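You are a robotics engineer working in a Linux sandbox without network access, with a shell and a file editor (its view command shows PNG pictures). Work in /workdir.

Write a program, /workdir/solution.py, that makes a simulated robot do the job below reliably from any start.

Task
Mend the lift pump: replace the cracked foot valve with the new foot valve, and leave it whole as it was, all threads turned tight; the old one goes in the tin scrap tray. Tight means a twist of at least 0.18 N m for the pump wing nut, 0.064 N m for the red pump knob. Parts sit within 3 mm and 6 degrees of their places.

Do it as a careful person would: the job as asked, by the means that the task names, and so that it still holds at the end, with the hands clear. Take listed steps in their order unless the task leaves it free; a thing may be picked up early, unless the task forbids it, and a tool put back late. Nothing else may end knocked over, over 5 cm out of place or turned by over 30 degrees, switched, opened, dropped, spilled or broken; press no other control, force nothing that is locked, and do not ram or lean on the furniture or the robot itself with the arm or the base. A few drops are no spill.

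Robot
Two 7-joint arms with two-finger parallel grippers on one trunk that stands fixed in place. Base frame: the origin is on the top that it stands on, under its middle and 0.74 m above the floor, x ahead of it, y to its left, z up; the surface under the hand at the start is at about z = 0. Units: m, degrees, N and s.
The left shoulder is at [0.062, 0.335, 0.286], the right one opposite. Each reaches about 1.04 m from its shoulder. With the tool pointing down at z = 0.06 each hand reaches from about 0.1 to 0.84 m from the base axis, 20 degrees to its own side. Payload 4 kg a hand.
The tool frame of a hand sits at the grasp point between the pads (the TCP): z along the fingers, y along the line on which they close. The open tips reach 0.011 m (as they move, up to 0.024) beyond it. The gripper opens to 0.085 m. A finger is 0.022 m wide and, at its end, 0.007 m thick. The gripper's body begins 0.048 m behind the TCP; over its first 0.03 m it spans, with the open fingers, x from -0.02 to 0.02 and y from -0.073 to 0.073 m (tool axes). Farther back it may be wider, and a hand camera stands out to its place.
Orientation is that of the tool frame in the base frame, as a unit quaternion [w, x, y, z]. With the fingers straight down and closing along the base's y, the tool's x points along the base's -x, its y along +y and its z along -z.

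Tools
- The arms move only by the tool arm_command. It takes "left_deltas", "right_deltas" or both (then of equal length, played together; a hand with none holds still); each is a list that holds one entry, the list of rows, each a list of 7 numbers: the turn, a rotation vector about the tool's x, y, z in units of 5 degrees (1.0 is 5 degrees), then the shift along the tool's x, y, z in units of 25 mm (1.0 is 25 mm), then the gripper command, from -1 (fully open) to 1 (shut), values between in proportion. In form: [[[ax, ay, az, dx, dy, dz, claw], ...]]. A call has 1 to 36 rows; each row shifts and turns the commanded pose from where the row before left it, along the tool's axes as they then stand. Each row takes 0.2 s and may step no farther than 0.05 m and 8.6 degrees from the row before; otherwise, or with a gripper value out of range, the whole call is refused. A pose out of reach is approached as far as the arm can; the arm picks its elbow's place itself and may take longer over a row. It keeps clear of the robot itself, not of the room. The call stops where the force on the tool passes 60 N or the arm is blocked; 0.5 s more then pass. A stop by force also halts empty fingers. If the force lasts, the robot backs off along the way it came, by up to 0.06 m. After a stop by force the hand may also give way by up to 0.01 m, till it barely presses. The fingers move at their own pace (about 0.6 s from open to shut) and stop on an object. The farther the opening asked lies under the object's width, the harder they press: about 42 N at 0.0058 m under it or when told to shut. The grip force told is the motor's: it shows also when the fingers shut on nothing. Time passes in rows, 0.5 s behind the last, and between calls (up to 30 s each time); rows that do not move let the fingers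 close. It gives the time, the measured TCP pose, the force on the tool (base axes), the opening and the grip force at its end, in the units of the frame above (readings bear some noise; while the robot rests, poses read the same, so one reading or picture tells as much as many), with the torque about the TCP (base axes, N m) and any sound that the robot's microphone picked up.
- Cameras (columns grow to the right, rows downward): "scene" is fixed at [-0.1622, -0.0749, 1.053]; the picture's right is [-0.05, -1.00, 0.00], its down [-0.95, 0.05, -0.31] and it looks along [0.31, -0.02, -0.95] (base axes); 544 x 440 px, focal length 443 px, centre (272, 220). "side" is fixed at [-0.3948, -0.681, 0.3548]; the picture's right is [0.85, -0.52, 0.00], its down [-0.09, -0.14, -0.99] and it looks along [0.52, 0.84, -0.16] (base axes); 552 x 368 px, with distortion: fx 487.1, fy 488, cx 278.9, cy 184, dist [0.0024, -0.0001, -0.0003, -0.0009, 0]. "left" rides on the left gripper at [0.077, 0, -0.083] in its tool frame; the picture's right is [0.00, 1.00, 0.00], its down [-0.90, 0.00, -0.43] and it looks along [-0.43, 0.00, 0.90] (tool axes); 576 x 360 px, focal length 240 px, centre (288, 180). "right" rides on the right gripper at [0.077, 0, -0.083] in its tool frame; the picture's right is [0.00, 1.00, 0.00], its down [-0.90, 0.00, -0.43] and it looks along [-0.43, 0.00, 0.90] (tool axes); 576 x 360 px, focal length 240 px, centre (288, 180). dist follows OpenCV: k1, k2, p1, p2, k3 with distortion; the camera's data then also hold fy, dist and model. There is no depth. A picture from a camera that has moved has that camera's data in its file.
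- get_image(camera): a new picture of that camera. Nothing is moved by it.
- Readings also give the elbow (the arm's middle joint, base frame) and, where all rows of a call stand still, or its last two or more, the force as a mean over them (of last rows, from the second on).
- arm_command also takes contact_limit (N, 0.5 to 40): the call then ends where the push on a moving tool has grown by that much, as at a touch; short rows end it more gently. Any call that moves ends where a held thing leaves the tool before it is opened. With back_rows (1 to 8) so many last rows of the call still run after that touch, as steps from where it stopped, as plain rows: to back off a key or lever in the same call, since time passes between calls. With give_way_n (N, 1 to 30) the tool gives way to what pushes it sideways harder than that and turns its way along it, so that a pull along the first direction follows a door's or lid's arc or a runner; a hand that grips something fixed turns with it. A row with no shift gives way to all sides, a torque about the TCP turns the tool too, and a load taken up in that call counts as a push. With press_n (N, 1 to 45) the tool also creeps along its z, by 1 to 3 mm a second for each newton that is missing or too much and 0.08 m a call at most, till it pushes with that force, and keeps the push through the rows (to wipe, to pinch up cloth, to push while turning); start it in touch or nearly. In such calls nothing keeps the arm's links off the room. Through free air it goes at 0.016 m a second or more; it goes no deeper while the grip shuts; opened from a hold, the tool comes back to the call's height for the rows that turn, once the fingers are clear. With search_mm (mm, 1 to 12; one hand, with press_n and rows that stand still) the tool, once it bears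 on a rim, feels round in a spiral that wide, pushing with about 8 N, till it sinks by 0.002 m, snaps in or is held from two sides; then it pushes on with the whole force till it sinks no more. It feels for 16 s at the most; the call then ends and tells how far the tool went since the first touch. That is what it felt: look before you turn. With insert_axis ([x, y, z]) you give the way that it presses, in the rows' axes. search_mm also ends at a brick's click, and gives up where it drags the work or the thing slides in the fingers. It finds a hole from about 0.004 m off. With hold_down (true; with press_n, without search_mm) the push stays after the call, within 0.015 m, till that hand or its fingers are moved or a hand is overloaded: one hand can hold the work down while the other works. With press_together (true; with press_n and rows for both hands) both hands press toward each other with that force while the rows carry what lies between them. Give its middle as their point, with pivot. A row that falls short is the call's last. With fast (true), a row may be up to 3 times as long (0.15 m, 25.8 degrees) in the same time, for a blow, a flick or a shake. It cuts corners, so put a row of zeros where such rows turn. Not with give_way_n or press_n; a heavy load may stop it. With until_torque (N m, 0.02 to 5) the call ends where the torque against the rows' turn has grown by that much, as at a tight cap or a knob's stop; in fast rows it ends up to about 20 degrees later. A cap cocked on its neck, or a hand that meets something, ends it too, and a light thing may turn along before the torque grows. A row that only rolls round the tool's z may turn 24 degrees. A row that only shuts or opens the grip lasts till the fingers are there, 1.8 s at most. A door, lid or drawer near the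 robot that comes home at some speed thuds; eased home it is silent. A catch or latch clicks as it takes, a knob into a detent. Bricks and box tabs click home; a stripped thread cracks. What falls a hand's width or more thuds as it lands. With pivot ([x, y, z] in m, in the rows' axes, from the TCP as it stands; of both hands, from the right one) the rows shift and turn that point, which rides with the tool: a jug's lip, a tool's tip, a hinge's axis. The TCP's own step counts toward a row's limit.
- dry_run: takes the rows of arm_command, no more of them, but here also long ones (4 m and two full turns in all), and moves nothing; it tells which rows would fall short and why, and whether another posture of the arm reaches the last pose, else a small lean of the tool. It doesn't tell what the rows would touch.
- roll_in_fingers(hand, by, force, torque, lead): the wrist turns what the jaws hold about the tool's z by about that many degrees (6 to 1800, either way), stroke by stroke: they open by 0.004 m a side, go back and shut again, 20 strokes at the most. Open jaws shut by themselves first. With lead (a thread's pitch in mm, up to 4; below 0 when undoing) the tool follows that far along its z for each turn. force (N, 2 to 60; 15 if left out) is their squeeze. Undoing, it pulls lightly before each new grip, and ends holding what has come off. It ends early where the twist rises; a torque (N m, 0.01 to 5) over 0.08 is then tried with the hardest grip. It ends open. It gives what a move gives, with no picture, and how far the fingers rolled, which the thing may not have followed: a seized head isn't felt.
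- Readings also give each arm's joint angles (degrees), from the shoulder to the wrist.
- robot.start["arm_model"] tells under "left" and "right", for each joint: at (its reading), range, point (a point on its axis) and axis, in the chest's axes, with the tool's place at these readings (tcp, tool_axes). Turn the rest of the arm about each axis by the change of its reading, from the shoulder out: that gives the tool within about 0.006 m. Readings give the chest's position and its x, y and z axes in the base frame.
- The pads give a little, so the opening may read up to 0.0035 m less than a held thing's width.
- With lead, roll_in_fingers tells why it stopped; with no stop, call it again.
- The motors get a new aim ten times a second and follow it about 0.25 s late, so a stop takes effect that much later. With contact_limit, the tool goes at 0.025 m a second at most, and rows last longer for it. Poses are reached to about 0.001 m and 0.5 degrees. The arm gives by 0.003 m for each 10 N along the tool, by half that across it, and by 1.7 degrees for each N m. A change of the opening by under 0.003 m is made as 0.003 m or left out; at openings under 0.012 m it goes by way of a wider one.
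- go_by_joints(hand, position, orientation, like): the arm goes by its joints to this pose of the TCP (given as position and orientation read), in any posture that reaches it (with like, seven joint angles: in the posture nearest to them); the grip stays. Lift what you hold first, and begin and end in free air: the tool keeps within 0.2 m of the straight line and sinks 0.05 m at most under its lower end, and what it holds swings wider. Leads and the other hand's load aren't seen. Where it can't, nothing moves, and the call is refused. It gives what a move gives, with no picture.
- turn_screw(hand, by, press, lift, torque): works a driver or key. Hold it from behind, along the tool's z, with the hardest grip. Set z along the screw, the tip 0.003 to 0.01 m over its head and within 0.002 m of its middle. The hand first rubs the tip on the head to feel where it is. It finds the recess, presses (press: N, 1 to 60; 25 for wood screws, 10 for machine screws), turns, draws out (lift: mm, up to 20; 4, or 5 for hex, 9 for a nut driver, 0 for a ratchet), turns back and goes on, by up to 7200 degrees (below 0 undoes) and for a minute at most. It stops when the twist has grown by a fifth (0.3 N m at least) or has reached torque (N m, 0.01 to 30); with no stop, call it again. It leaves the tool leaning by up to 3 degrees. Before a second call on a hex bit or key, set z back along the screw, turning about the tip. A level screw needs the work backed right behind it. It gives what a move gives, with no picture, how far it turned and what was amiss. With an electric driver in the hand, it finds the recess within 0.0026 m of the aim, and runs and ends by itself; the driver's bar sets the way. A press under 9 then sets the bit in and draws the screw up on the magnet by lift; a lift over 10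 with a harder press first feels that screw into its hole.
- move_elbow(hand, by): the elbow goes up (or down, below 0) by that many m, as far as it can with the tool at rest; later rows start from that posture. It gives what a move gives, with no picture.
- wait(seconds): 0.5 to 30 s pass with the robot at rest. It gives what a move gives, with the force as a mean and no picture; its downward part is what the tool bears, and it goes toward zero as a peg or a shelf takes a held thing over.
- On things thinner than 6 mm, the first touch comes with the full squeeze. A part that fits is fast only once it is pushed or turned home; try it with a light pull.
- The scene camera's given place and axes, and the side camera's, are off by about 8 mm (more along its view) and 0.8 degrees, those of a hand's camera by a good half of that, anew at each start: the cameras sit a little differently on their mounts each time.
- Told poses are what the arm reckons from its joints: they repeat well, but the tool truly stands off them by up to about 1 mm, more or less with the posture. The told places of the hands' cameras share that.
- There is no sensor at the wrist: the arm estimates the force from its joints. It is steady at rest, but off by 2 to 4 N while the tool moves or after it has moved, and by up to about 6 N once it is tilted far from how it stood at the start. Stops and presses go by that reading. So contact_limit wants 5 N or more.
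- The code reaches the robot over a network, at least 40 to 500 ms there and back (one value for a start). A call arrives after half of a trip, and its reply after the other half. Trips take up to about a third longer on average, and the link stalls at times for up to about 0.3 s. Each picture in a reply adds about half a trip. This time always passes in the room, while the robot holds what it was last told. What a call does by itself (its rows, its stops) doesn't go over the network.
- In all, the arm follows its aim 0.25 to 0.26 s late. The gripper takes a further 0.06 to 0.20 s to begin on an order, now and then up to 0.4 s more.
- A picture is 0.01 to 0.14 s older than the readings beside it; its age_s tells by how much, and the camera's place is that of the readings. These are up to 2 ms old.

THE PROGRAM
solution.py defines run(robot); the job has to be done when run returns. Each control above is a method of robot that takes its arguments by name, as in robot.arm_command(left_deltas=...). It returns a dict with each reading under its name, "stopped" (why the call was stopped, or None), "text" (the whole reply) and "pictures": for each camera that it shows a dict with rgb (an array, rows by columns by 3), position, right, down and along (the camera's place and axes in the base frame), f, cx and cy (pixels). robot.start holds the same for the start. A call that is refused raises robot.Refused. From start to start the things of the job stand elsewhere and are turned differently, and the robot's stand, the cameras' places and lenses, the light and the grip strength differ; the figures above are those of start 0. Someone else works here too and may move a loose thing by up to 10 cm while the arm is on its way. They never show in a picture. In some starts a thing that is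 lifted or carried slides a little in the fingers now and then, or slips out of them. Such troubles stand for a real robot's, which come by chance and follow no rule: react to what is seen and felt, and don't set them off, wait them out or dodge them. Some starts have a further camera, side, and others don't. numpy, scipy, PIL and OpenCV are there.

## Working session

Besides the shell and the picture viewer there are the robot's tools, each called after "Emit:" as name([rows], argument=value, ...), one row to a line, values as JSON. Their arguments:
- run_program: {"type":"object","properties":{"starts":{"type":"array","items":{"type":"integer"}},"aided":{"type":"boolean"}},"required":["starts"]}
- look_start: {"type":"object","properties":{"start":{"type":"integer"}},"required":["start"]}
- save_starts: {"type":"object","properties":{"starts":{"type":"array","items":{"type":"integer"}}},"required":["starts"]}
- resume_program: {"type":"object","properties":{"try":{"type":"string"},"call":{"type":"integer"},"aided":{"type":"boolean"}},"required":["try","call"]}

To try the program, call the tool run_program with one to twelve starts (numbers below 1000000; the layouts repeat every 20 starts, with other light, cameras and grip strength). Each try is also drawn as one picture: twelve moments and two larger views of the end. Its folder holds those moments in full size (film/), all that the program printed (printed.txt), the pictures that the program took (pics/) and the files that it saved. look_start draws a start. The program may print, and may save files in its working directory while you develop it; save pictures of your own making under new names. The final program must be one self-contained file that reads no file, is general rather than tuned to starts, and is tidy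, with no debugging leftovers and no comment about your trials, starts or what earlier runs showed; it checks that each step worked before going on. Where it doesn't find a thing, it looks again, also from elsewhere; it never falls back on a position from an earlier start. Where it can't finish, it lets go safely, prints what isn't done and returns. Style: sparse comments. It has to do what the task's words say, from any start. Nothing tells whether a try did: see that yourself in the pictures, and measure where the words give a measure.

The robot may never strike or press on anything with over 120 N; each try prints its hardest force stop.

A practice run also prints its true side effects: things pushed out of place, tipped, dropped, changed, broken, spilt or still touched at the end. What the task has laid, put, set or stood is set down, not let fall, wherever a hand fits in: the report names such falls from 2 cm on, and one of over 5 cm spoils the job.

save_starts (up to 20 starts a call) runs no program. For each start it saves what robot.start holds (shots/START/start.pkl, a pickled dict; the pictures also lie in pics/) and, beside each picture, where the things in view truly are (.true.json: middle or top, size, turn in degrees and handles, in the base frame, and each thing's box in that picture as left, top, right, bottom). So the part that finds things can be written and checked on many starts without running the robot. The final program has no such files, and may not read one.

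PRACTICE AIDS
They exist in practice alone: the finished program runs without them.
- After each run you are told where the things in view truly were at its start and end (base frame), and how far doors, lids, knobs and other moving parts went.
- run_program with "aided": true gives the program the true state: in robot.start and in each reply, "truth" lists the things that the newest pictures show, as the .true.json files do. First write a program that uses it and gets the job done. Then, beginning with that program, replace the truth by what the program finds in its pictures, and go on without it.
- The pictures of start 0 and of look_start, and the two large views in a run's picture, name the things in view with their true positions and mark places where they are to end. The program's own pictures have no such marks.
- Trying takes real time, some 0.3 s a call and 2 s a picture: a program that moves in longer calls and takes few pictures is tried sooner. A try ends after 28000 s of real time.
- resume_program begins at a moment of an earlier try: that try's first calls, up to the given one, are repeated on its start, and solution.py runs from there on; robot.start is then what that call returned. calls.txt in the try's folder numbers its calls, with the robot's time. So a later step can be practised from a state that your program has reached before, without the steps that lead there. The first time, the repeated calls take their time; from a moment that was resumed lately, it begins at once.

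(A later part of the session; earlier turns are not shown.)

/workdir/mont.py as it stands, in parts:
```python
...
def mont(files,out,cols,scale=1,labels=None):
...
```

Emit:
run_program(starts=[0,7,8,15], aided=true)

```text
start 0: the program ran to its end; ended at 329 s after 199 calls; force stops 0; side effects: none; picture: runs/022_start0/film.png
truly, at the start (base frame, m): new foot valve middle [0.031, -0.11, 0.011], turned -149.0 degrees; pump barrel middle [0.19, -0.045, 0.075], turned -90.0 degrees; pump plunger middle [0.21, -0.045, 0.119], turned -90.0 degrees; white rod guide middle [0.21, -0.045, 0.123], turned -90.0 degrees; pump cover middle [0.21, -0.045, 0.142], turned -90.0 degrees; pump wing nut middle [0.21, 0.011, 0.153], turned -90.0 degrees; pump wing nut middle [0.21, -0.101, 0.153], turned -90.0 degrees; red pump knob middle [0.21, -0.045, 0.195], turned -90.0 degrees; tin scrap tray top [0.3, 0.136, 0.004], turned -111.0 degrees; leaflet middle [0.575, 0.014, 0.133], turned -99.0 degrees; tin scrap tray middle [0.3, 0.136, 0.012], turned -111.0 degrees
truly, at the end (base frame, m): new foot valve middle [0.21, -0.045, 0.041], turned -105.0 degrees; pump barrel middle [0.19, -0.045, 0.075], turned -90.0 degrees; pump plunger middle [0.209, -0.046, 0.119], turned -90.0 degrees; white rod guide middle [0.21, -0.045, 0.123], turned -90.0 degrees; pump cover middle [0.21, -0.046, 0.142], turned -90.0 degrees; pump wing nut middle [0.21, 0.011, 0.153], turned -94.0 degrees; pump wing nut middle [0.21, -0.101, 0.153], turned -94.0 degrees; red pump knob middle [0.209, -0.046, 0.195], turned -90.0 degrees; cracked foot valve middle [0.299, 0.136, 0.015], turned -75.0 degrees; tin scrap tray top [0.3, 0.136, 0.004], turned -111.0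 degrees
ger with cover err [ 0.5 -0.2 -5.7] False [210.5 -45.2 240.3] g37.5 j [ 53. -48.] Fz -0.4
{'name': 'pump cover', 'centre': [0.21, -0.046, 0.146], 'size': [0.138, 0.054, 0.02], 'yaw': -90.0, 'tilt': 6, 'foot_top_z': [0.13, 0.163]}
210 l lowered plunger with cover err [-0.  -0.4  0.8] True [210.  -45.4 208.8] g37.5 j [ 51. -46.] Fz 0.7
213 l left plunger with cover (array([ 0.21 , -0.046,  0.052]), -90, 0) believed [ 0.2096 -0.0456  0.0528] -90 [209.8 -44.5 260.2] g65.1 j [ 52. -50.] Fz 0.2
216 l MOVED first wing nut [0.0005 0.0007 0.0006] 173.90828110778213 [329.6 -44.6  76. ] g34.0 j [ 43. -31.] Fz 0.3
220 l grip first wing nut [329.8 -43.6  26.5] g14.7 j [ 37. -23.] Fz 0.0
222 l lifted first wing nut off [ 0.6 -0.2 -0.5] yaw -0.2 tilt 0 [330.3 -44.2  57.5] g14.7 j [ 40. -24.] Fz -2.6
225 l carried first wing nut off [-0.7 -0.6 -0.2] yaw -0.3 tilt 0 [ 210.6 -100.7  199.8] g14.7 j [27. 17.] Fz 0.6
227 l lowered first wing nut err [-0.5 -0.1 -0.2] True [ 209.5 -101.1  174.8] g14.7 j [26. 18.] Fz 1.8
230 l pulled [ 209.8 -101.1  174.7] g14.7 j [-30.  54.] Fz -8.4
233 l left first wing nut (array([ 0.21 , -0.101,  0.148]), -140, 0) believed [ 0.2097 -0.1012  0.1477] -140 [ 210.2 -101.4  225.5] g34.0 j [-32.  55.] Fz -0.7
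261 l tight True -90.0 [ 223.2 -124.4  174.6] g0.0 j [-15.   7.] Fz -0.8
{'name': 'pump wing nut', 'centre': [0.21, -0.101, 0.153], 'size': [0.038, 0.015, 0.022], 'yaw': -94.0, 'tilt': 0, 'foot_top_z': [0.142, 0.164]} 90.0
266 l MOVED second wing nut [0.0007 0.0003 0.0003] -157.13632198230073 [ 331.5 -102.7   78.9] g34.0 j [ -3. -27.] Fz 0.1
271 l grip second wing nut [ 333.8 -103.2   29.1] g14.7 j [  3. -45.] Fz 0.6
272 l lifted second wing nut off [-2.5  0.3  2.1] yaw -0.5 tilt 0 [ 333.1 -102.4   59.1] g14.7 j [  3. -45.] Fz -1.9
   SLID
275 l carried second wing nut off [-0.6 -0.2  1. ] yaw -0.3 tilt 1 [209.4   9.8 203.1] g14.7 j [-13.   4.] Fz -0.7
277 l lowered second wing nut err [-0.8  0.7  2.3] True [210.2   9.3 179.4] g14.7 j [-13.   3.] Fz 0.7
284 l SEARCHED -0.3 [210.2   8.9 176.8] g14.7 j [-14.   4.] Fz 1.3
287 l pulled [208.6   9.6 176.9] g14.7 j [-29.  64.] Fz -7.6
291 l left second wing nut (array([0.21 , 0.011, 0.148]), -149, 0) believed [0.2103 0.0114 0.1477] -140 [210.2   9.3 227.2] g33.6 j [-30.  67.] Fz -0.8
320 l tight True -75.0 [223.5  -3.7 175.2] g0.0 j [-16.  30.] Fz -0.2
{'name': 'pump wing nut', 'centre': [0.21, 0.011, 0.153], 'size': [0.038, 0.015, 0.022], 'yaw': -94.0, 'tilt': 0, 'foot_top_z': [0.142, 0.164]} 90.0

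start 7: the program ran to its end; ended at 267 s after 156 calls; force stops 0; side effects: pump nut1 is still touched; picture: runs/022_start7/film.png
truly, at the start (base frame, m): new foot valve middle [0.543, 0.237, 0.011], turned -44.0 degrees; pump barrel middle [0.455, 0.11, 0.075], turned -180.0 degrees; pump plunger middle [0.455, 0.09, 0.119], turned 180.0 degrees; pump cover middle [0.455, 0.09, 0.142], turned -180.0 degrees; pump wing nut middle [0.511, 0.09, 0.153], turned -180.0 degrees; pump wing nut middle [0.399, 0.09, 0.153], turned -180.0 degrees; red pump knob middle [0.455, 0.09, 0.195], turned 180.0 degrees; tin scrap tray top [0.634, 0.019, 0.004], turned 171.0 degrees; leaflet middle [0.47, -0.231, 0.133], turned 178.0 degrees; tin scrap tray middle [0.634, 0.019, 0.012], turned 171.0 degrees
truly, at the end (base frame, m): new foot valve middle [0.455, 0.089, 0.041], turned -106.0 degrees; pump barrel middle [0.455, 0.11, 0.075], turned -179.0 degrees; pump plunger middle [0.454, 0.09, 0.119], turned -180.0 degrees; pump cover middle [0.454, 0.09, 0.142], turned -180.0 degrees; pump wing nut middle [0.395, 0.21, 0.011], turned -86.0 degrees; pump wing nut middle [0.399, 0.089, 0.165], turned 108.0 degrees; red pump knob middle [0.454, 0.09, 0.195], turned -180.0 degrees; cracked foot valve middle [0.634, 0.019, 0.015], turned 165.0 degrees; tin scrap tray top [0.634, 0.019, 0.004], turned 171.0 degrees; tin scrap tray middle [0.634, 0.019, 0.012], turned 171.0 degrees; leaflet middle [0.47, -0.231, 0.133], turned 178.0 degrees
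 [0.4544 0.0891 0.0302] -105 [454.6  89.5 112.5] g44.7 j [45. 44.] Fz 0.0
209 l grip barrel [634.6 178.8  92.4] g49.9 j [56. -4.] Fz 0.8
210 l lifted barrel off [ 1.1  0.  -0.3] yaw 1.1 tilt 0 [634.6 178.6 122.7] g49.9 j [57. -6.] Fz -3.3
214 l carried barrel off [ 0.9 -0.6  0. ] yaw 1.1 tilt 0 [455.3  89.8 158. ] g49.9 j [ 68. -26.] Fz -4.6
217 l lowered barrel err [ 0.3 -0.1 -0.8] True [455.3  89.9 122.2] g49.9 j [ 64. -24.] Fz -3.0
220 l left barrel (array([0.4553, 0.0905, 0.03  ]), -179, 0) believed [0.455  0.0896 0.0292] 180 [455.2  89.7 172.2] g75.7 j [ 67. -28.] Fz -0.9
230 l grip plunger with cover [259.1  89.2 156.4] g37.7 j [34. 97.] Fz 0.1
231 l lifted plunger with cover off [0.  0.9 0.2] yaw -0.3 tilt 0 [259.   89.5 186.2] g37.7 j [34. 94.] Fz -4.2
235 l carried plunger with cover off [ 0.1  0.6 -0.6] yaw -0.0 tilt 1 [455.2  89.9 295.4] g37.7 j [46. 76.] Fz -4.5
238 l lowered plunger with cover err [-0.1 -0.4 -4.8] False [454.9  89.6 241.2] g37.7 j [45. 78.] Fz -3.1
{'name': 'pump cover', 'centre': [0.454, 0.09, 0.142], 'size': [0.138, 0.054, 0.02], 'yaw': -180.0, 'tilt': 0, 'foot_top_z': [0.132, 0.152]}
241 l lowered plunger with cover err [ 0.8 -0.4  0.3] True [455.8  89.6 208.3] g37.7 j [43. 79.] Fz -0.8
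244 l left plunger with cover (array([0.454, 0.09 , 0.052]), -180, 0) believed [0.4552 0.0898 0.0523] -180 [454.9  90.4 258.1] g65.3 j [44. 77.] Fz -0.3
248 l MOVED first wing nut [ 0.0001 -0.0003 -0.0008] -21.91279524568145 [455.1 -30.2  76.9] g34.3 j [45. 38.] Fz 1.1
254 l grip first wing nut [454.  -28.2  26.6] g14.8 j [36. 64.] Fz -0.7
255 l lifted first wing nut off [-0.1 -0.7 -1.1] yaw 0.2 tilt 0 [453.8 -28.8  56.5] g14.8 j [37. 62.] Fz 0.0
259 l carried first wing nut off [1.3 0.4 0.9] yaw 0.0 tilt 4 [399.   90.1 199.6] g14.8 j [ 72. -13.] Fz -0.1
   SLID
262 l lowered first wing nut err [-0.3  0.2  0.2] True [397.6  90.3 176.8] g14.8 j [ 70. -12.] Fz -0.2
264 l pulled [397.4  90.1 180.4] g14.0 j [15. 21.] Fz -1.5
FAILED not on
[('new foot valve', [0.455, 0.089, 0.041], -106.0, 0), ('pump barrel', [0.455, 0.11, 0.075], -179.0, 0), ('pump plunger', [0.454, 0.09, 0.119], -180.0, 0), ('pump cover', [0.454, 0.09, 0.142], -180.0, 0), ('pump wing nut', [0.395, 0.21, 0.011], -86.0, 0), ('pump wing nut', [0.399, 0.089, 0.165], 108.0, 1), ('red pump knob', [0.454, 0.09, 0.195], -180.0, 0), ('cracked foot valve', [0.634, 0.019, 0.015], 165.0, 0), ('tin scrap tray', [0.634, 0.019, 0.012], 171.0, 0), ('leaflet', [0.47, -0.231, 0.133], 178.0, 0)]

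start 8: the program ran to its end; ended at 164 s after 81 calls; force stops 0; side effects: none; picture: runs/022_start8/film.png
truly, at the start (base frame, m): new foot valve middle [0.23, -0.228, 0.011], turned -1.0 degrees; pump barrel middle [0.24, 0.155, 0.075], turned -90.0 degrees; pump plunger middle [0.26, 0.155, 0.119], turned -90.0 degrees; white rod guide middle [0.26, 0.155, 0.123], turned -90.0 degrees; pump cover middle [0.26, 0.155, 0.142], turned -90.0 degrees; pump wing nut middle [0.26, 0.211, 0.153], turned -90.0 degrees; pump wing nut middle [0.26, 0.099, 0.153], turned -90.0 degrees; red pump knob middle [0.26, 0.155, 0.195], turned -90.0 degrees; tin scrap tray top [0.271, 0.398, 0.004], turned -69.0 degrees; leaflet middle [0.561, 0.188, 0.133], turned -84.0 degrees; tin scrap tray middle [0.271, 0.398, 0.012], turned -69.0 degrees
truly, at the end (base frame, m): new foot valve middle [0.23, -0.228, 0.011], turned -1.0 degrees; pump barrel middle [0.082, 0.156, 0.045], turned -66.0 degrees; pump plunger middle [0.26, -0.04, 0.067], turned -105.0 degrees; white rod guide middle [0.26, -0.04, 0.03], turned -105.0 degrees; pump cover middle [0.26, -0.04, 0.049], turned -105.0 degrees; pump wing nut middle [0.14, 0.095, 0.011], turned 5.0 degrees; pump wing nut middle [0.379, 0.155, 0.011], turned -59.0 degrees; red pump knob middle [0.26, -0.04, 0.143], turned -105.0 degrees; tin scrap tray top [0.271, 0.398, 0.004], turned -69.0 degrees; tin scrap tray middle [0.271, 0.398, 0.012], turned -69.0 degrees
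 -0.2] yaw -7.9 tilt 0 [260.   99.1 200.8] g14.9 j [-44.  43.] Fz -1.1
68 r carried first wing nut off [-0.1 -1.1  0. ] yaw -7.9 tilt 0 [379.9 155.7  57. ] g14.9 j [-35.  51.] Fz 0.8
71 r lowered first wing nut err [-0.3 -0.1  0.1] True [379.7 154.9  27.1] g14.9 j [-35.  50.] Fz 0.4
73 r left first wing nut (array([0.379, 0.155, 0.   ]), -59, 0) believed [3.795e-01 1.550e-01 1.000e-04] -50 [379.6 154.7  77.4] g33.6 j [-37.  51.] Fz -0.7
102 r spun None [283.6 217.2 180.2] g0.0 j [-27.  10.] Fz 0.5
{'name': 'pump wing nut', 'centre': [0.26, 0.211, 0.159], 'size': [0.038, 0.015, 0.022], 'yaw': -126.0, 'tilt': 0, 'foot_top_z': [0.148, 0.17]} 225.0
109 r grip second wing nut [259.8 211.3 175.2] g14.9 j [-22. -35.] Fz 1.4
112 r pulled [259.8 211.2 179.1] g14.9 j [-58.  32.] Fz -0.9
113 r lifted second wing nut off [-0.7 -0.1  0.3] yaw 10.0 tilt 0 [259.6 211.5 201.3] g14.9 j [-59.  33.] Fz -2.0
117 r carried second wing nut off [-0.2 -1.  -0.4] yaw 9.8 tilt 0 [138.9  95.   56.6] g14.9 j [-63.  43.] Fz 0.9
120 r lowered second wing nut err [-0.6  0.5  0.3] True [139.4  95.5  27.3] g14.9 j [-60.  41.] Fz 1.8
122 r left second wing nut (array([0.14 , 0.095, 0.   ]), 5, 0) believed [0.1394 0.0956 0.0003] -5 [140.   95.8  78.5] g33.6 j [-64.  46.] Fz -0.3
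134 r grip plunger with cover [259.7 155.1 207.6] g37.6 j [-29. -81.] Fz 1.6
136 r lifted plunger with cover off [ 0.2 -0.3 -0. ] yaw -0.0 tilt 0 [260.3 155.  326. ] g37.6 j [-30. -78.] Fz -5.6
139 r carried plunger with cover off [ 0.5 -0.5 -0.8] yaw 0.0 tilt 0 [259.6 -40.1 185.2] g37.6 j [-28. -81.] Fz -4.0
142 r lowered plunger with cover err [-0.1  0.6 -0.4] True [259.9 -39.4 155.6] g37.6 j [-26. -83.] Fz -1.9
145 r left plunger with cover (array([ 0.26, -0.04,  0.  ]), -105, 0) believed [ 0.2597 -0.04   -0.0004] -105 [260.  -39.7 206.6] g65.3 j [-28. -79.] Fz -1.1
154 r grip barrel [259.9 155.6 123.1] g49.9 j [-53.  25.] Fz -0.3
157 r lifted barrel off [-0.4 -0.4  0.3] yaw -0.0 tilt 0 [259.8 155.4 263.3] g49.9 j [-58.  32.] Fz -4.3
FAILED barrel slipped out
[('new foot valve', [0.23, -0.228, 0.011], -1.0, 0), ('pump barrel', [0.082, 0.156, 0.045], -66.0, 0), ('pump plunger', [0.26, -0.04, 0.067], -105.0, 0), ('white rod guide', [0.26, -0.04, 0.03], -105.0, 0), ('pump cover', [0.26, -0.04, 0.049], -105.0, 0), ('pump wing nut', [0.14, 0.095, 0.011], 5.0, 0), ('pump wing nut', [0.379, 0.155, 0.011], -59.0, 0), ('red pump knob', [0.26, -0.04, 0.143], -105.0, 0), ('tin scrap tray', [0.271, 0.398, 0.012], -69.0, 0)]

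start 15: the program ran to its end; ended at 410 s after 226 calls; force stops 0; side effects: none; picture: runs/022_start15/film.png
truly, at the start (base frame, m): new foot valve middle [0.095, -0.236, 0.011], turned -130.0 degrees; pump barrel middle [0.24, 0.105, 0.075], turned -90.0 degrees; pump plunger middle [0.26, 0.105, 0.119], turned -90.0 degrees; white rod guide middle [0.26, 0.105, 0.123], turned -90.0 degrees; pump cover middle [0.26, 0.105, 0.142], turned -90.0 degrees; pump wing nut middle [0.26, 0.161, 0.153], turned -90.0 degrees; pump wing nut middle [0.26, 0.049, 0.153], turned -90.0 degrees; red pump knob middle [0.26, 0.105, 0.195], turned -90.0 degrees; tin scrap tray top [0.295, 0.34, 0.004], turned -121.0 degrees; leaflet middle [0.554, 0.13, 0.133], turned -96.0 degrees
truly, at the end (base frame, m): new foot valve middle [0.26, 0.105, 0.041], turned -135.0 degrees; pump barrel middle [0.241, 0.104, 0.075], turned -87.0 degrees; pump plunger middle [0.261, 0.106, 0.119], turned -90.0 degrees; white rod guide middle [0.261, 0.106, 0.123], turned -90.0 degrees; pump cover middle [0.261, 0.106, 0.142], turned -90.0 degrees; pump wing nut middle [0.26, 0.161, 0.153], turned -81.0 degrees; pump wing nut middle [0.26, 0.049, 0.153], turned -101.0 degrees; red pump knob middle [0.261, 0.106, 0.195], turned -90.0 degrees; cracked foot valve middle [0.295, 0.341, 0.015], turned -105.0 degrees; tin scrap tray top [0.295, 0.34, 0.004], turned -121.0 degrees
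ed [0.2606 0.1049 0.0513] -90 [260.8 106.7 254.7] g65.1 j [-24. -75.] Fz 0.6
297 r MOVED first wing nut [ 0.0003  0.0001 -0.    ] -6.167571657613287 [379.8 119.6  76.6] g34.3 j [-47.  46.] Fz 2.7
303 r grip first wing nut [379.5 120.1  26.9] g14.8 j [-43.  38.] Fz 1.8
304 r lifted first wing nut off [ 0.1 -0.1  0.2] yaw -0.2 tilt 0 [380.2 120.1  56.2] g14.8 j [-44.  40.] Fz 1.4
307 r carried first wing nut off [-0.5 -0.3 -0.3] yaw 0.0 tilt 0 [260.1  48.6 199.7] g14.8 j [-51.  17.] Fz 0.8
310 r lowered first wing nut err [-0.1 -0.  -0.9] True [259.9  49.  174.1] g14.0 j [-49.  16.] Fz 0.0
312 r pulled [260.1  48.9 174. ] g14.0 j [  6. -19.] Fz -8.1
316 r left first wing nut (array([0.26 , 0.049, 0.148]), -162, 0) believed [0.2602 0.0488 0.1471] -140 [259.9  49.1 225.4] g34.3 j [  6. -20.] Fz 1.8
346 r tight True -90.0 [247.3  63.9 174.6] g0.0 j [-10.  32.] Fz 2.0
{'name': 'pump wing nut', 'centre': [0.26, 0.049, 0.153], 'size': [0.038, 0.015, 0.022], 'yaw': -101.0, 'tilt': 0, 'foot_top_z': [0.142, 0.164]} -90.0
351 r MOVED second wing nut [-0.0006  0.0004  0.0004] 9.006723894327418 [137.1 163.2  76.5] g33.9 j [-25.  77.] Fz 1.7
357 r grip second wing nut [136.  162.2  27.7] g14.8 j [-25.  82.] Fz 1.8
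358 r lifted second wing nut off [-4.   0.6  0.3] yaw -0.3 tilt 0 [136.5 162.5  57.4] g14.8 j [-26.  84.] Fz 1.0
   SLID
361 r carried second wing nut off [-0.3 -0.5  1.4] yaw -0.1 tilt 2 [258.3 165.5 199.7] g14.8 j [-10.  33.] Fz 1.9
   SLID
364 r lowered second wing nut err [ 0.4 -0.8 -1.3] True [259.2 164.3 175.4] g14.4 j [-9. 33.] Fz -0.5
366 r pulled [262.6 163.5 175.4] g14.4 j [48. -3.] Fz -7.9
370 r left second wing nut (array([0.26 , 0.161, 0.148]), -120, 0) believed [0.2592 0.1602 0.1467] -140 [259.3 165.7 227.6] g34.3 j [48. -6.] Fz 0.8
400 r tight True -120.0 [250.2 190.9 177.2] g0.0 j [34. 34.] Fz 3.4
{'name': 'pump wing nut', 'centre': [0.26, 0.161, 0.153], 'size': [0.038, 0.015, 0.022], 'yaw': -81.0, 'tilt': 0, 'foot_top_z': [0.142, 0.164]} 270.0
FAILED the way was blocked: fell short
[('new foot valve', [0.26, 0.105, 0.041], -135.0, 0), ('pump barrel', [0.241, 0.104, 0.075], -87.0, 0), ('pump plunger', [0.261, 0.106, 0.119], -90.0, 0), ('white rod guide', [0.261, 0.106, 0.123], -90.0, 0), ('pump cover', [0.261, 0.106, 0.142], -90.0, 0), ('pump wing nut', [0.26, 0.161, 0.153], -81.0, 0), ('pump wing nut', [0.26, 0.049, 0.153], -101.0, 0), ('red pump knob', [0.261, 0.106, 0.195], -90.0, 0), ('cracked foot valve', [0.295, 0.341, 0.015], -105.0, 0)]
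```

```bash
cd /workdir; cut -c1-210 runs/022_start0/printed.txt | head -70
```

```text
11 l view [209.7 -45.2 299.2] g85.1 j [-25.  94.] Fz 0.8
15 l view [210.  -44.9 259.8] g85.1 j [-9. -2.] Fz 0.9
18 l view [210.  -45.3 300.6] g85.1 j [  8. -97.] Fz -1.9
48 l spun None [ 233.7 -105.8  180.1] g0.0 j [-15.  10.] Fz -0.5
{'name': 'pump wing nut', 'centre': [0.21, -0.101, 0.159], 'size': [0.038, 0.015, 0.022], 'yaw': -140.0, 'tilt': 0, 'foot_top_z': [0.148, 0.17]} 45.0
53 l grip first wing nut [ 210.2 -101.   174.9] g14.7 j [-27.  50.] Fz 2.2
56 l pulled [ 209.9 -101.6  179.3] g14.7 j [44.  2.] Fz -1.3
57 l lifted first wing nut off [ 0.5 -0.4 -0.7] yaw 174.1 tilt 0 [ 210.4 -100.8  201.3] g14.7 j [45.  1.] Fz -3.4
60 l carried first wing nut off [ 0.4 -0.6 -0.2] yaw 173.9 tilt 0 [329.7 -44.8  56.8] g14.7 j [ 50. -24.] Fz 1.3
62 l lowered first wing nut err [-0.5  0.2 -0.6] True [329.5 -44.8  26.4] g14.7 j [ 47. -22.] Fz 1.4
64 l left first wing nut (array([ 0.33 , -0.044,  0.   ]), 4, 0) believed [ 0.3295 -0.0447 -0.0006] -170 [329.8 -45.6  77. ] g34.0 j [ 51. -26.] Fz -2.1
92 l spun None [233.9  17.5 180.7] g0.0 j [35. 55.] Fz -0.9
{'name': 'pump wing nut', 'centre': [0.21, 0.011, 0.159], 'size': [0.038, 0.015, 0.022], 'yaw': -123.0, 'tilt': 0, 'foot_top_z': [0.148, 0.17]} 45.0
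98 l grip second wing nut [210.5  11.3 174.8] g14.5 j [27. 82.] Fz -0.7
101 l pulled [209.8  11.  179.3] g14.0 j [69. 19.] Fz -2.5
102 l lifted second wing nut off [ 0.1  0.  -0.4] yaw -157.1 tilt 0 [210.   11.1 201.6] g14.0 j [72. 16.] Fz -2.1
105 l carried second wing nut off [ 0.4 -0.6  0. ] yaw -157.2 tilt 0 [ 330.5 -104.1   57. ] g14.0 j [55. 17.] Fz -1.7
107 l lowered second wing nut err [ 0.4 -0.1 -0.3] True [ 330.4 -105.1   26.7] g14.0 j [52. 18.] Fz 1.2
109 l left second wing nut (array([ 0.331, -0.105,  0.   ]), -12, 0) believed [ 3.303e-01 -1.053e-01 -3.000e-04] 145 [ 329.6 -104.9   77.3] g34.0 j [55. 15.] Fz -0.3
116 l grip plunger with cover [209.9 -44.9 208.2] g37.5 j [ 80. -27.] Fz 2.0
117 l lifted plunger with cover off [-1.3  0.4  0.3] yaw 0.2 tilt 0 [209.9 -44.6 326.3] g37.5 j [ 87. -34.] Fz -4.4
120 l carried plunger with cover off [-1.1 -0.4 -0.6] yaw -0.1 tilt 0 [ 224.8 -239.9  185.4] g37.5 j [59. -2.] Fz -2.8
122 l lowered plunger with cover err [ 0.1 -0.1  0.2] True [ 225.1 -240.   156.2] g37.5 j [58. -1.] Fz -2.0
124 l left plunger with cover (array([ 0.224, -0.239,  0.   ]), -135, 0) believed [ 2.248e-01 -2.402e-01  2.000e-04] -135 [ 225.1 -239.9  207.6] g65.1 j [58. -4.] Fz -1.5
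132 l grip barrel [210.2 -44.8 123. ] g49.9 j [42. 84.] Fz 1.0
134 l lifted barrel off [0.2 0.2 0.5] yaw 0.2 tilt 0 [210.  -44.9 263.5] g49.9 j [49. 74.] Fz -4.2
137 l carried barrel off [ 1.  -0.1  1.1] yaw -0.0 tilt 0 [344.7 269.9 123.1] g49.9 j [ 59. 103.] Fz -6.1
139 l lowered barrel err [-0.1  0.5  0.2] True [344.9 270.5  93.2] g49.9 j [ 52. 110.] Fz -1.6
141 l left barrel (array([0.3448, 0.2698, 0.    ]), -45, 0) believed [3.445e-01 2.703e-01 2.000e-04] -45 [344.2 270.1 142.7] g75.7 j [60. 98.] Fz -2.8
150 l grip cracked valve [210.1 -44.9  62.3] g17.7 j [32. 97.] Fz 0.5
151 l lifted cracked valve off [ 0.  -0.3  0.4] yaw -0.1 tilt 0 [209.9 -44.8 102.4] g17.7 j [37. 94.] Fz -1.5
154 l carried cracked valve off [-0.1  0.3  0.8] yaw -0.2 tilt 0 [299.4 135.7  95.8] g17.7 j [ 42. 113.] Fz -3.4
157 l lowered cracked valve err [-0.3  0.3  0.4] True [299.7 136.3  36.4] g17.7 j [ 29. 125.] Fz 1.7
159 l left cracked valve (array([0.299, 0.136, 0.004]), -75, 0) believed [0.2995 0.1363 0.0044] -75 [300.1 136.5  86.3] g44.9 j [ 39. 115.] Fz -2.0
167 l grip new valve [  31.1 -110.    32.1] g17.9 j [22. 18.] Fz 1.1
168 l lifted new valve off [ 0.3 -0.6  0.2] yaw -0.2 tilt 0 [  30.4 -110.7   62.2] g17.9 j [24. 16.] Fz -1.4
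171 l carried new valve off [-0.2 -1.  -0.1] yaw -0.0 tilt 0 [210.4 -44.8  91.9] g17.9 j [38.  6.] Fz 1.7
174 l lowered new valve err [-0.2 -0.2  0. ] True [209.8 -45.2  62. ] g17.9 j [34.  9.] Fz 1.9
176 l left new valve (array([ 0.21 , -0.045,  0.03 ]), -105, 0) believed [ 0.2098 -0.0453  0.03  ] -105 [209.8 -45.  112.9] g44.9 j [39.  4.] Fz -1.3
183 l grip barrel [344.7 270.8  93.2] g49.9 j [33. 94.] Fz 2.5
184 l lifted barrel off [ 1.3 -0.1  0.9] yaw -0.2 tilt 0 [343.6 270.9 122.9] g49.9 j [37. 88.] Fz -6.9
   SLID
188 l carried barrel off [-0.2  0.4 -0.3] yaw -0.1 tilt 1 [210.9 -43.8 158.6] g49.9 j [21. 68.] Fz -4.4
191 l lowered barrel err [ 0.  -0.5 -0.7] True [210.7 -44.4 123.2] g49.9 j [19. 70.] Fz -3.2
193 l left barrel (array([ 0.2095, -0.045 ,  0.03  ]), -90, 0) believed [ 0.2095 -0.046   0.0293] -90 [211.1 -43.7 173.6] g75.7 j [20. 66.] Fz -2.0
201 l grip plunger with cover [ 225.  -240.3  156.9] g37.5 j [ 36. -12.] Fz 5.0
202 l lifted plunger with cover off [-0.6 -0.2  0.3] yaw -0.2 tilt 0 [ 224.5 -240.1  186.3] g37.5 j [ 37. -12.] Fz -5.3
205 l carried plunger with cover off [-0.7  0.7  0.8] yaw -0.2 tilt 0 [210.1 -45.1 295.8] g37.5 j [ 54. -52.] Fz -3.6
208 l lowered plunger with cover err [ 0.5 -0.2 -5.7] False [210.5 -45.2 240.3] g37.5 j [ 53. -48.] Fz -0.4
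{'name': 'pump cover', 'centre': [0.21, -0.046, 0.146], 'size': [0.138, 0.054, 0.02], 'yaw': -90.0, 'tilt': 6, 'foot_top_z': [0.13, 0.163]}
210 l lowered plunger with cover err [-0.  -0.4  0.8] True [210.  -45.4 208.8] g37.5 j [ 51. -46.] Fz 0.7
213 l left plunger with cover (array([ 0.21 , -0.046,  0.052]), -90, 0) believed [ 0.2096 -0.0456  0.0528] -90 [209.8 -44.5 260.2] g65.1 j [ 52. -50.] Fz 0.2
216 l MOVED first wing nut [0.0005 0.0007 0.0006] 173.90828110778213 [329.6 -44.6  76. ] g34.0 j [ 43. -31.] Fz 0.3
220 l grip first wing nut [329.8 -43.6  26.5] g14.7 j [ 37. -23.] Fz 0.0
222 l lifted first wing nut off [ 0.6 -0.2 -0.5] yaw -0.2 tilt 0 [330.3 -44.2  57.5] g14.7 j [ 40. -24.] Fz -2.6
225 l carried first wing nut off [-0.7 -0.6 -0.2] yaw -0.3 tilt 0 [ 210.6 -100.7  199.8] g14.7 j [27. 17.] Fz 0.6
227 l lowered first wing nut err [-0.5 -0.1 -0.2] True [ 209.5 -101.1  174.8] g14.7 j [26. 18.] Fz 1.8
230 l pulled [ 209.8 -101.1  174.7] g14.7 j [-30.  54.] Fz -8.4
233 l left first wing nut (array([ 0.21 , -0.101,  0.148]), -140, 0) believed [ 0.2097 -0.1012  0.1477] -140 [ 210.2 -101.4  225.5] g34.0 j [-32.  55.] Fz -0.7
261 l tight True -90.0 [ 223.2 -124.4  174.6] g0.0 j [-15.   7.] Fz -0.8
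{'name': 'pump wing nut', 'centre': [0.21, -0.101, 0.153], 'size': [0.038, 0.015, 0.022], 'yaw': -94.0, 'tilt': 0, 'foot_top_z': [0.142, 0.164]} 90.0
266 l MOVED second wing nut [0.0007 0.0003 0.0003] -157.13632198230073 [ 331.5 -102.7   78.9] g34.0 j [ -3. -27.] Fz 0.1
271 l grip second wing nut [ 333.8 -103.2   29.1] g14.7 j [  3. -45.] Fz 0.6
272 l lifted second wing nut off [-2.5  0.3  2.1] yaw -0.5 tilt 0 [ 333.1 -102.4   59.1] g14.7 j [  3. -45.] Fz -1.9
   SLID
275 l carried second wing nut off [-0.6 -0.2  1. ] yaw -0.3 tilt 1 [209.4   9.8 203.1] g14.7 j [-13.   4.] Fz -0.7
277 l lowered second wing nut err [-0.8  0.7  2.3] True [210.2   9.3 179.4] g14.7 j [-13.   3.] Fz 0.7
284 l SEARCHED -0.3 [210.2   8.9 176.8] g14.7 j [-14.   4.] Fz 1.3
287 l pulled [208.6   9.6 176.9] g14.7 j [-29.  64.] Fz -7.6
291 l left second wing nut (array([0.21 , 0.011, 0.148]), -149, 0) believed [0.2103 0.0114 0.1477] -140 [210.2   9.3 227.2] g33.6 j [-30.  67.] Fz -0.8
```

```bash
cd /workdir; cut -c1-210 runs/022_start15/printed.txt | head -72; grep -n SLID -B1 runs/022_start7/printed.txt | cut -c1-200; tail -8 runs/022_start8/calls.txt | cut -c1-300
```

```text
12 r view [259.6 105.5 300.3] g85.0 j [-5. 99.] Fz 1.9
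16 r view [260.2 105.6 259.7] g85.0 j [18.  7.] Fz 0.7
19 r view [259.8 104.8 300.3] g85.0 j [ 41. -84.] Fz 0.2
50 r spun None [283.9  45.4 180.3] g0.0 j [15. 51.] Fz 1.4
{'name': 'pump wing nut', 'centre': [0.26, 0.049, 0.159], 'size': [0.038, 0.015, 0.022], 'yaw': -139.0, 'tilt': 0, 'foot_top_z': [0.148, 0.17]} -135.0
56 r grip first wing nut [260.1  48.6 175. ] g14.8 j [28. -3.] Fz 1.4
58 r pulled [260.1  49.2 178.5] g14.8 j [-42.  46.] Fz 0.9
59 r lifted first wing nut off [0.  0.1 0.1] yaw -5.7 tilt 0 [259.9  48.9 201.1] g14.8 j [-43.  47.] Fz -0.2
63 r carried first wing nut off [ 0.1 -0.7  0.8] yaw -6.2 tilt 0 [379.7 120.4  56.8] g14.8 j [-33.  52.] Fz 2.1
65 r lowered first wing nut err [-0.3 -0.1  0. ] True [379.8 119.9  27. ] g14.8 j [-32.  51.] Fz 3.7
68 r left first wing nut (array([0.38, 0.12, 0.  ]), -56, 0) believed [0.3797 0.1199 0.    ] -50 [379.7 120.3  77. ] g33.9 j [-34.  53.] Fz 0.6
96 r spun None [283.8 167.2 180.2] g0.0 j [-25.  10.] Fz 1.4
{'name': 'pump wing nut', 'centre': [0.26, 0.161, 0.159], 'size': [0.038, 0.015, 0.022], 'yaw': -128.0, 'tilt': 0, 'foot_top_z': [0.148, 0.17]} 225.0
102 r grip second wing nut [259.8 160.5 174.7] g14.8 j [-17. -32.] Fz 0.5
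105 r pulled [260.  160.5 179.2] g14.8 j [-52.  35.] Fz -0.1
106 r lifted second wing nut off [-0.2 -0.  -0.4] yaw 9.0 tilt 0 [259.9 161.2 201.6] g14.8 j [-53.  36.] Fz 0.5
109 r carried second wing nut off [ 0.9  0.  -0.5] yaw 9.0 tilt 0 [139.9 165.   56.5] g14.8 j [-55.  53.] Fz 0.7
112 r lowered second wing nut err [-0.3 -0.4 -0.4] True [139.7 164.6  26.6] g14.8 j [-52.  52.] Fz 1.1
114 r left second wing nut (array([0.139, 0.165, 0.   ]), 4, 0) believed [ 0.1396  0.1646 -0.0004] -5 [139.8 165.   76.5] g33.9 j [-56.  55.] Fz 2.2
125 r grip plunger with cover [260.1 104.6 207.6] g37.4 j [-22. -75.] Fz 3.1
127 r lifted plunger with cover off [ 0.8  0.2 -1. ] yaw -0.0 tilt 0 [259.9 104.7 326. ] g37.4 j [-22. -73.] Fz -3.9
130 r carried plunger with cover off [ 1.   0.5 -0.7] yaw 0.0 tilt 0 [259.6 -89.9 185.3] g37.4 j [-16. -70.] Fz -2.5
133 r lowered plunger with cover err [-0.1 -0.  -0.4] True [259.9 -90.  155.6] g37.4 j [-16. -71.] Fz -0.1
135 r left plunger with cover (array([ 0.259, -0.091,  0.   ]), -105, 0) believed [ 0.2594 -0.0904 -0.0004] -105 [259.5 -89.7 207. ] g65.1 j [-16. -69.] Fz 1.1
144 r grip barrel [260.  105.  122.8] g49.9 j [-41.  33.] Fz 2.9
146 r lifted barrel off [-0.1 -0.3  0.4] yaw -0.0 tilt 0 [259.9 105.2 263.4] g49.9 j [-47.  40.] Fz -2.3
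150 r carried barrel off [ 0.  -0.1 -0.4] yaw -0.1 tilt 0 [ 364.3 -180.2  122.6] g49.9 j [-28.  22.] Fz -3.7
153 r lowered barrel err [ 0.1  0.3 -0.3] True [ 365.1 -179.7   92.7] g49.9 j [-25.  19.] Fz -1.0
155 r left barrel (array([ 0.3647, -0.1799,  0.    ]), -150, 0) believed [ 3.646e-01 -1.797e-01 -3.000e-04] -150 [ 364.5 -179.5  142.9] g75.7 j [-30.  24.] Fz 0.9
164 r grip cracked valve [259.4 105.   62.3] g17.5 j [-19. -36.] Fz 1.8
165 r lifted cracked valve off [ 0.2 -0.3  0.2] yaw -0.2 tilt 0 [260.2 104.7 102.2] g17.5 j [-21. -34.] Fz 0.2
168 r carried cracked valve off [-1.3  0.2  3.2] yaw -0.2 tilt 10 [289.8 336.8  95. ] g17.5 j [-13. -52.] Fz 1.9
   SLID
171 r lowered cracked valve err [ 0.5  1.3 -1.7] False [291.3 339.1  37.3] g17.5 j [-12. -53.] Fz 5.7
174 r left cracked valve (array([0.295, 0.341, 0.004]), -105, 0) believed [0.2954 0.3413 0.0023] -105 [290.3 337.9  83.6] g44.9 j [-12. -52.] Fz 1.2
193 l view [260.1 104.9 239.8] g85.0 j [-26.  98.] Fz -0.3
197 l view [260.1 105.3 199.6] g85.0 j [-17.  -2.] Fz 0.5
200 l view [259.8 105.4 240.7] g85.0 j [  -9. -100.] Fz -1.7
210 l grip new valve [  97.7 -232.4   33.7] g17.9 j [ -11. -133.] Fz 1.0
211 l lifted new valve off [-1.2  0.3  0.1] yaw -0.2 tilt 0 [  97.2 -232.7   63.1] g17.9 j [ -12. -135.] Fz -1.4
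215 l carried new valve off [-1.   0.1  1. ] yaw 0.1 tilt 0 [143.1  61.8  63. ] g17.9 j [-26. -91.] Fz 0.0
218 l lowered new valve err [0.1 0.2 0.1] True [144.   61.6  33.3] g17.9 j [-22. -91.] Fz -0.2
220 l left new valve (array([0.139, 0.059, 0.   ]), -160, 0) believed [1.399e-01 6.020e-02 1.000e-04] -160 [143.9  61.3  83.3] g44.9 j [-28. -89.] Fz -0.8
240 r grip new valve [140.1  60.   32. ] g17.9 j [-14. -76.] Fz 1.6
241 r lifted new valve off [-1.5 -0.2 -0.1] yaw -0.0 tilt 0 [139.5  60.4  61.9] g17.9 j [-17. -75.] Fz 1.5
244 r carried new valve off [-1.5 -0.3 -0.5] yaw -0.0 tilt 0 [260.3 104.8  91.5] g17.9 j [-25. -38.] Fz 2.0
   SLID
247 r lowered new valve err [-0.7  0.6  0.4] True [260.5 106.5  61.9] g17.9 j [-23. -39.] Fz 3.0
249 r left new valve (array([0.26 , 0.105, 0.03 ]), -135, 0) believed [0.2592 0.1057 0.0304] -135 [261.2 105.6 111.8] g44.9 j [-25. -37.] Fz 1.7
257 r grip barrel [ 365.  -179.5   92.5] g49.9 j [-29.  15.] Fz 2.9
258 r lifted barrel off [-0.1 -0.7 -1. ] yaw -0.1 tilt 0 [ 364.5 -179.9  123. ] g49.9 j [-32.  18.] Fz -2.8
263 r carried barrel off [-1.6  0.1  3. ] yaw 2.9 tilt 2 [259.7 105.2 157. ] g49.5 j [-46.  33.] Fz -2.4
   SLID
266 r lowered barrel err [ 0.  -0.2 -1.6] True [259.1 106.1 124.4] g49.5 j [-45.  31.] Fz -1.7
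268 r left barrel (array([0.2605, 0.104 , 0.03  ]), -87, 0) believed [0.2597 0.105  0.0284] -90 [259.4 106.4 174.4] g75.7 j [-48.  34.] Fz 1.4
278 r grip plunger with cover [259.2 -90.4 156. ] g37.4 j [-18. -72.] Fz 2.7
279 r lifted plunger with cover off [ 0.3  1.5 -0.2] yaw -0.0 tilt 0 [259.  -90.8 185.8] g37.4 j [-18. -70.] Fz -4.1
   SLID
282 r carried plunger with cover off [-0.9  0.9  1. ] yaw 0.0 tilt 0 [259.9 106.7 296.8] g37.4 j [-26. -75.] Fz -1.9
   SLID
286 r lowered plunger with cover err [ 0.3 -0.6 -1.2] True [260.8 106.7 245.6] g37.4 j [-25. -76.] Fz 0.8
{'name': 'pump cover', 'centre': [0.261, 0.106, 0.142], 'size': [0.138, 0.054, 0.02], 'yaw': -90.0, 'tilt': 0, 'foot_top_z': [0.132, 0.152]}
289 r lowered plunger with cover err [ 0.6 -0.1 -0.7] False [261.1 107.2 208.1] g37.4 j [-24. -76.] Fz 9.2
292 r left plunger with cover (array([0.261, 0.106, 0.052]), -90, 0) believed [0.2606 0.1049 0.0513] -90 [260.8 106.7 254.7] g65.1 j [-24. -75.] Fz 0.6
297 r MOVED first wing nut [ 0.0003  0.0001 -0.    ] -6.167571657613287 [379.8 119.6  76.6] g34.3 j [-47.  46.] Fz 2.7
303 r grip first wing nut [379.5 120.1  26.9] g14.8 j [-43.  38.] Fz 1.8
304 r lifted first wing nut off [ 0.1 -0.1  0.2] yaw -0.2 tilt 0 [380.2 120.1  56.2] g14.8 j [-44.  40.] Fz 1.4
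307 r carried first wing nut off [-0.5 -0.3 -0.3] yaw 0.0 tilt 0 [260.1  48.6 199.7] g14.8 j [-51.  17.] Fz 0.8
310 r lowered first wing nut err [-0.1 -0.  -0.9] True [259.9  49.  174.1] g14.0 j [-49.  16.] Fz 0.0
312 r pulled [260.1  48.9 174. ] g14.0 j [  6. -19.] Fz -8.1
316 r left first wing nut (array([0.26 , 0.049, 0.148]), -162, 0) believed [0.2602 0.0488 0.1471] -140 [259.9  49.1 225.4] g34.3 j [  6. -20.] Fz 1.8
346 r tight True -90.0 [247.3  63.9 174.6] g0.0 j [-10.  32.] Fz 2.0
55-259 l carried first wing nut off [1.3 0.4 0.9] yaw 0.0 tilt 4 [399.   90.1 199.6] g14.8 j [ 72. -13.] Fz -0.1
56:   SLID
74 153.1 s arm_command
75 154.5 s arm_command
76 156.8 s arm_command
77 157.0 s get_image
78 159.8 s arm_command
79 162.6 s wait
80 162.9 s get_image
81 163.3 s get_image
```

View /workdir/runs/022_start15/film.png

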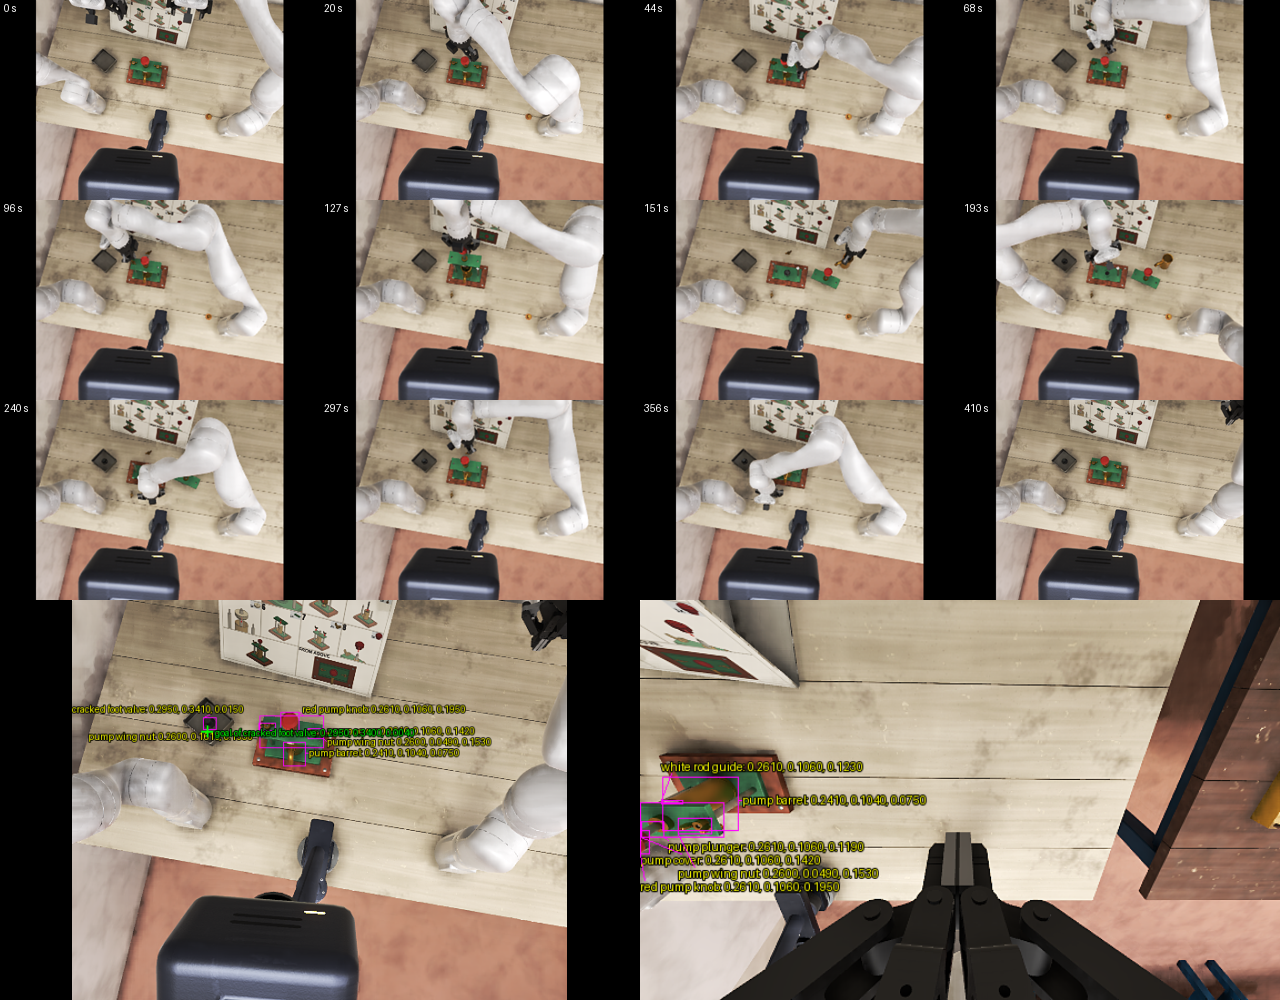

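```bash
cd /workdir; cat > shotlib.py <<'E'
import pickle, cv2, numpy as np, glob
def load(run):
    S=pickle.load(open('runs/%s/shots.pkl'%run,'rb'))
    for s in S:
        s['pic']['rgb']=cv2.imdecode(s['pic'].pop('png'),1)[...,::-1].copy()
        for k in ('position','right','down','along'): s['pic'][k]=np.array(s['pic'][k],float)
    return S
if __name__=='__main__':
    import sys
    from mont import mont
    from PIL import Image
    S=load(sys.argv[1]); sel=eval(sys.argv[2]) if len(sys.argv)>2 else range(len(S))
    sel=[i%len(S) for i in sel]
    mont([Image.fromarray(S[i]['pic']['rgb']) for i in sel],'v/s.png',int(sys.argv[3]) if len(sys.argv)>3 else 4,float(sys.argv[4]) if len(sys.argv)>4 else .75,['%d %s'%(i,S[i]['tag']) for i in sel])
E
python3 shotlib.py 022_start8 "[-6,-4,-3,-2,-1]" 3 1; ls runs/022_start8 runs/022_start8/film
```

```text
runs/022_start8:
calls.txt
film
film.png
pics
printed.txt
shots.pkl
solution.py

runs/022_start8/film:
00_0s.png
01_13s.png
02_28s.png
03_48s.png
04_58s.png
05_69s.png
06_89s.png
07_102s.png
08_117s.png
09_136s.png
10_163s.png
11_164s.png
```

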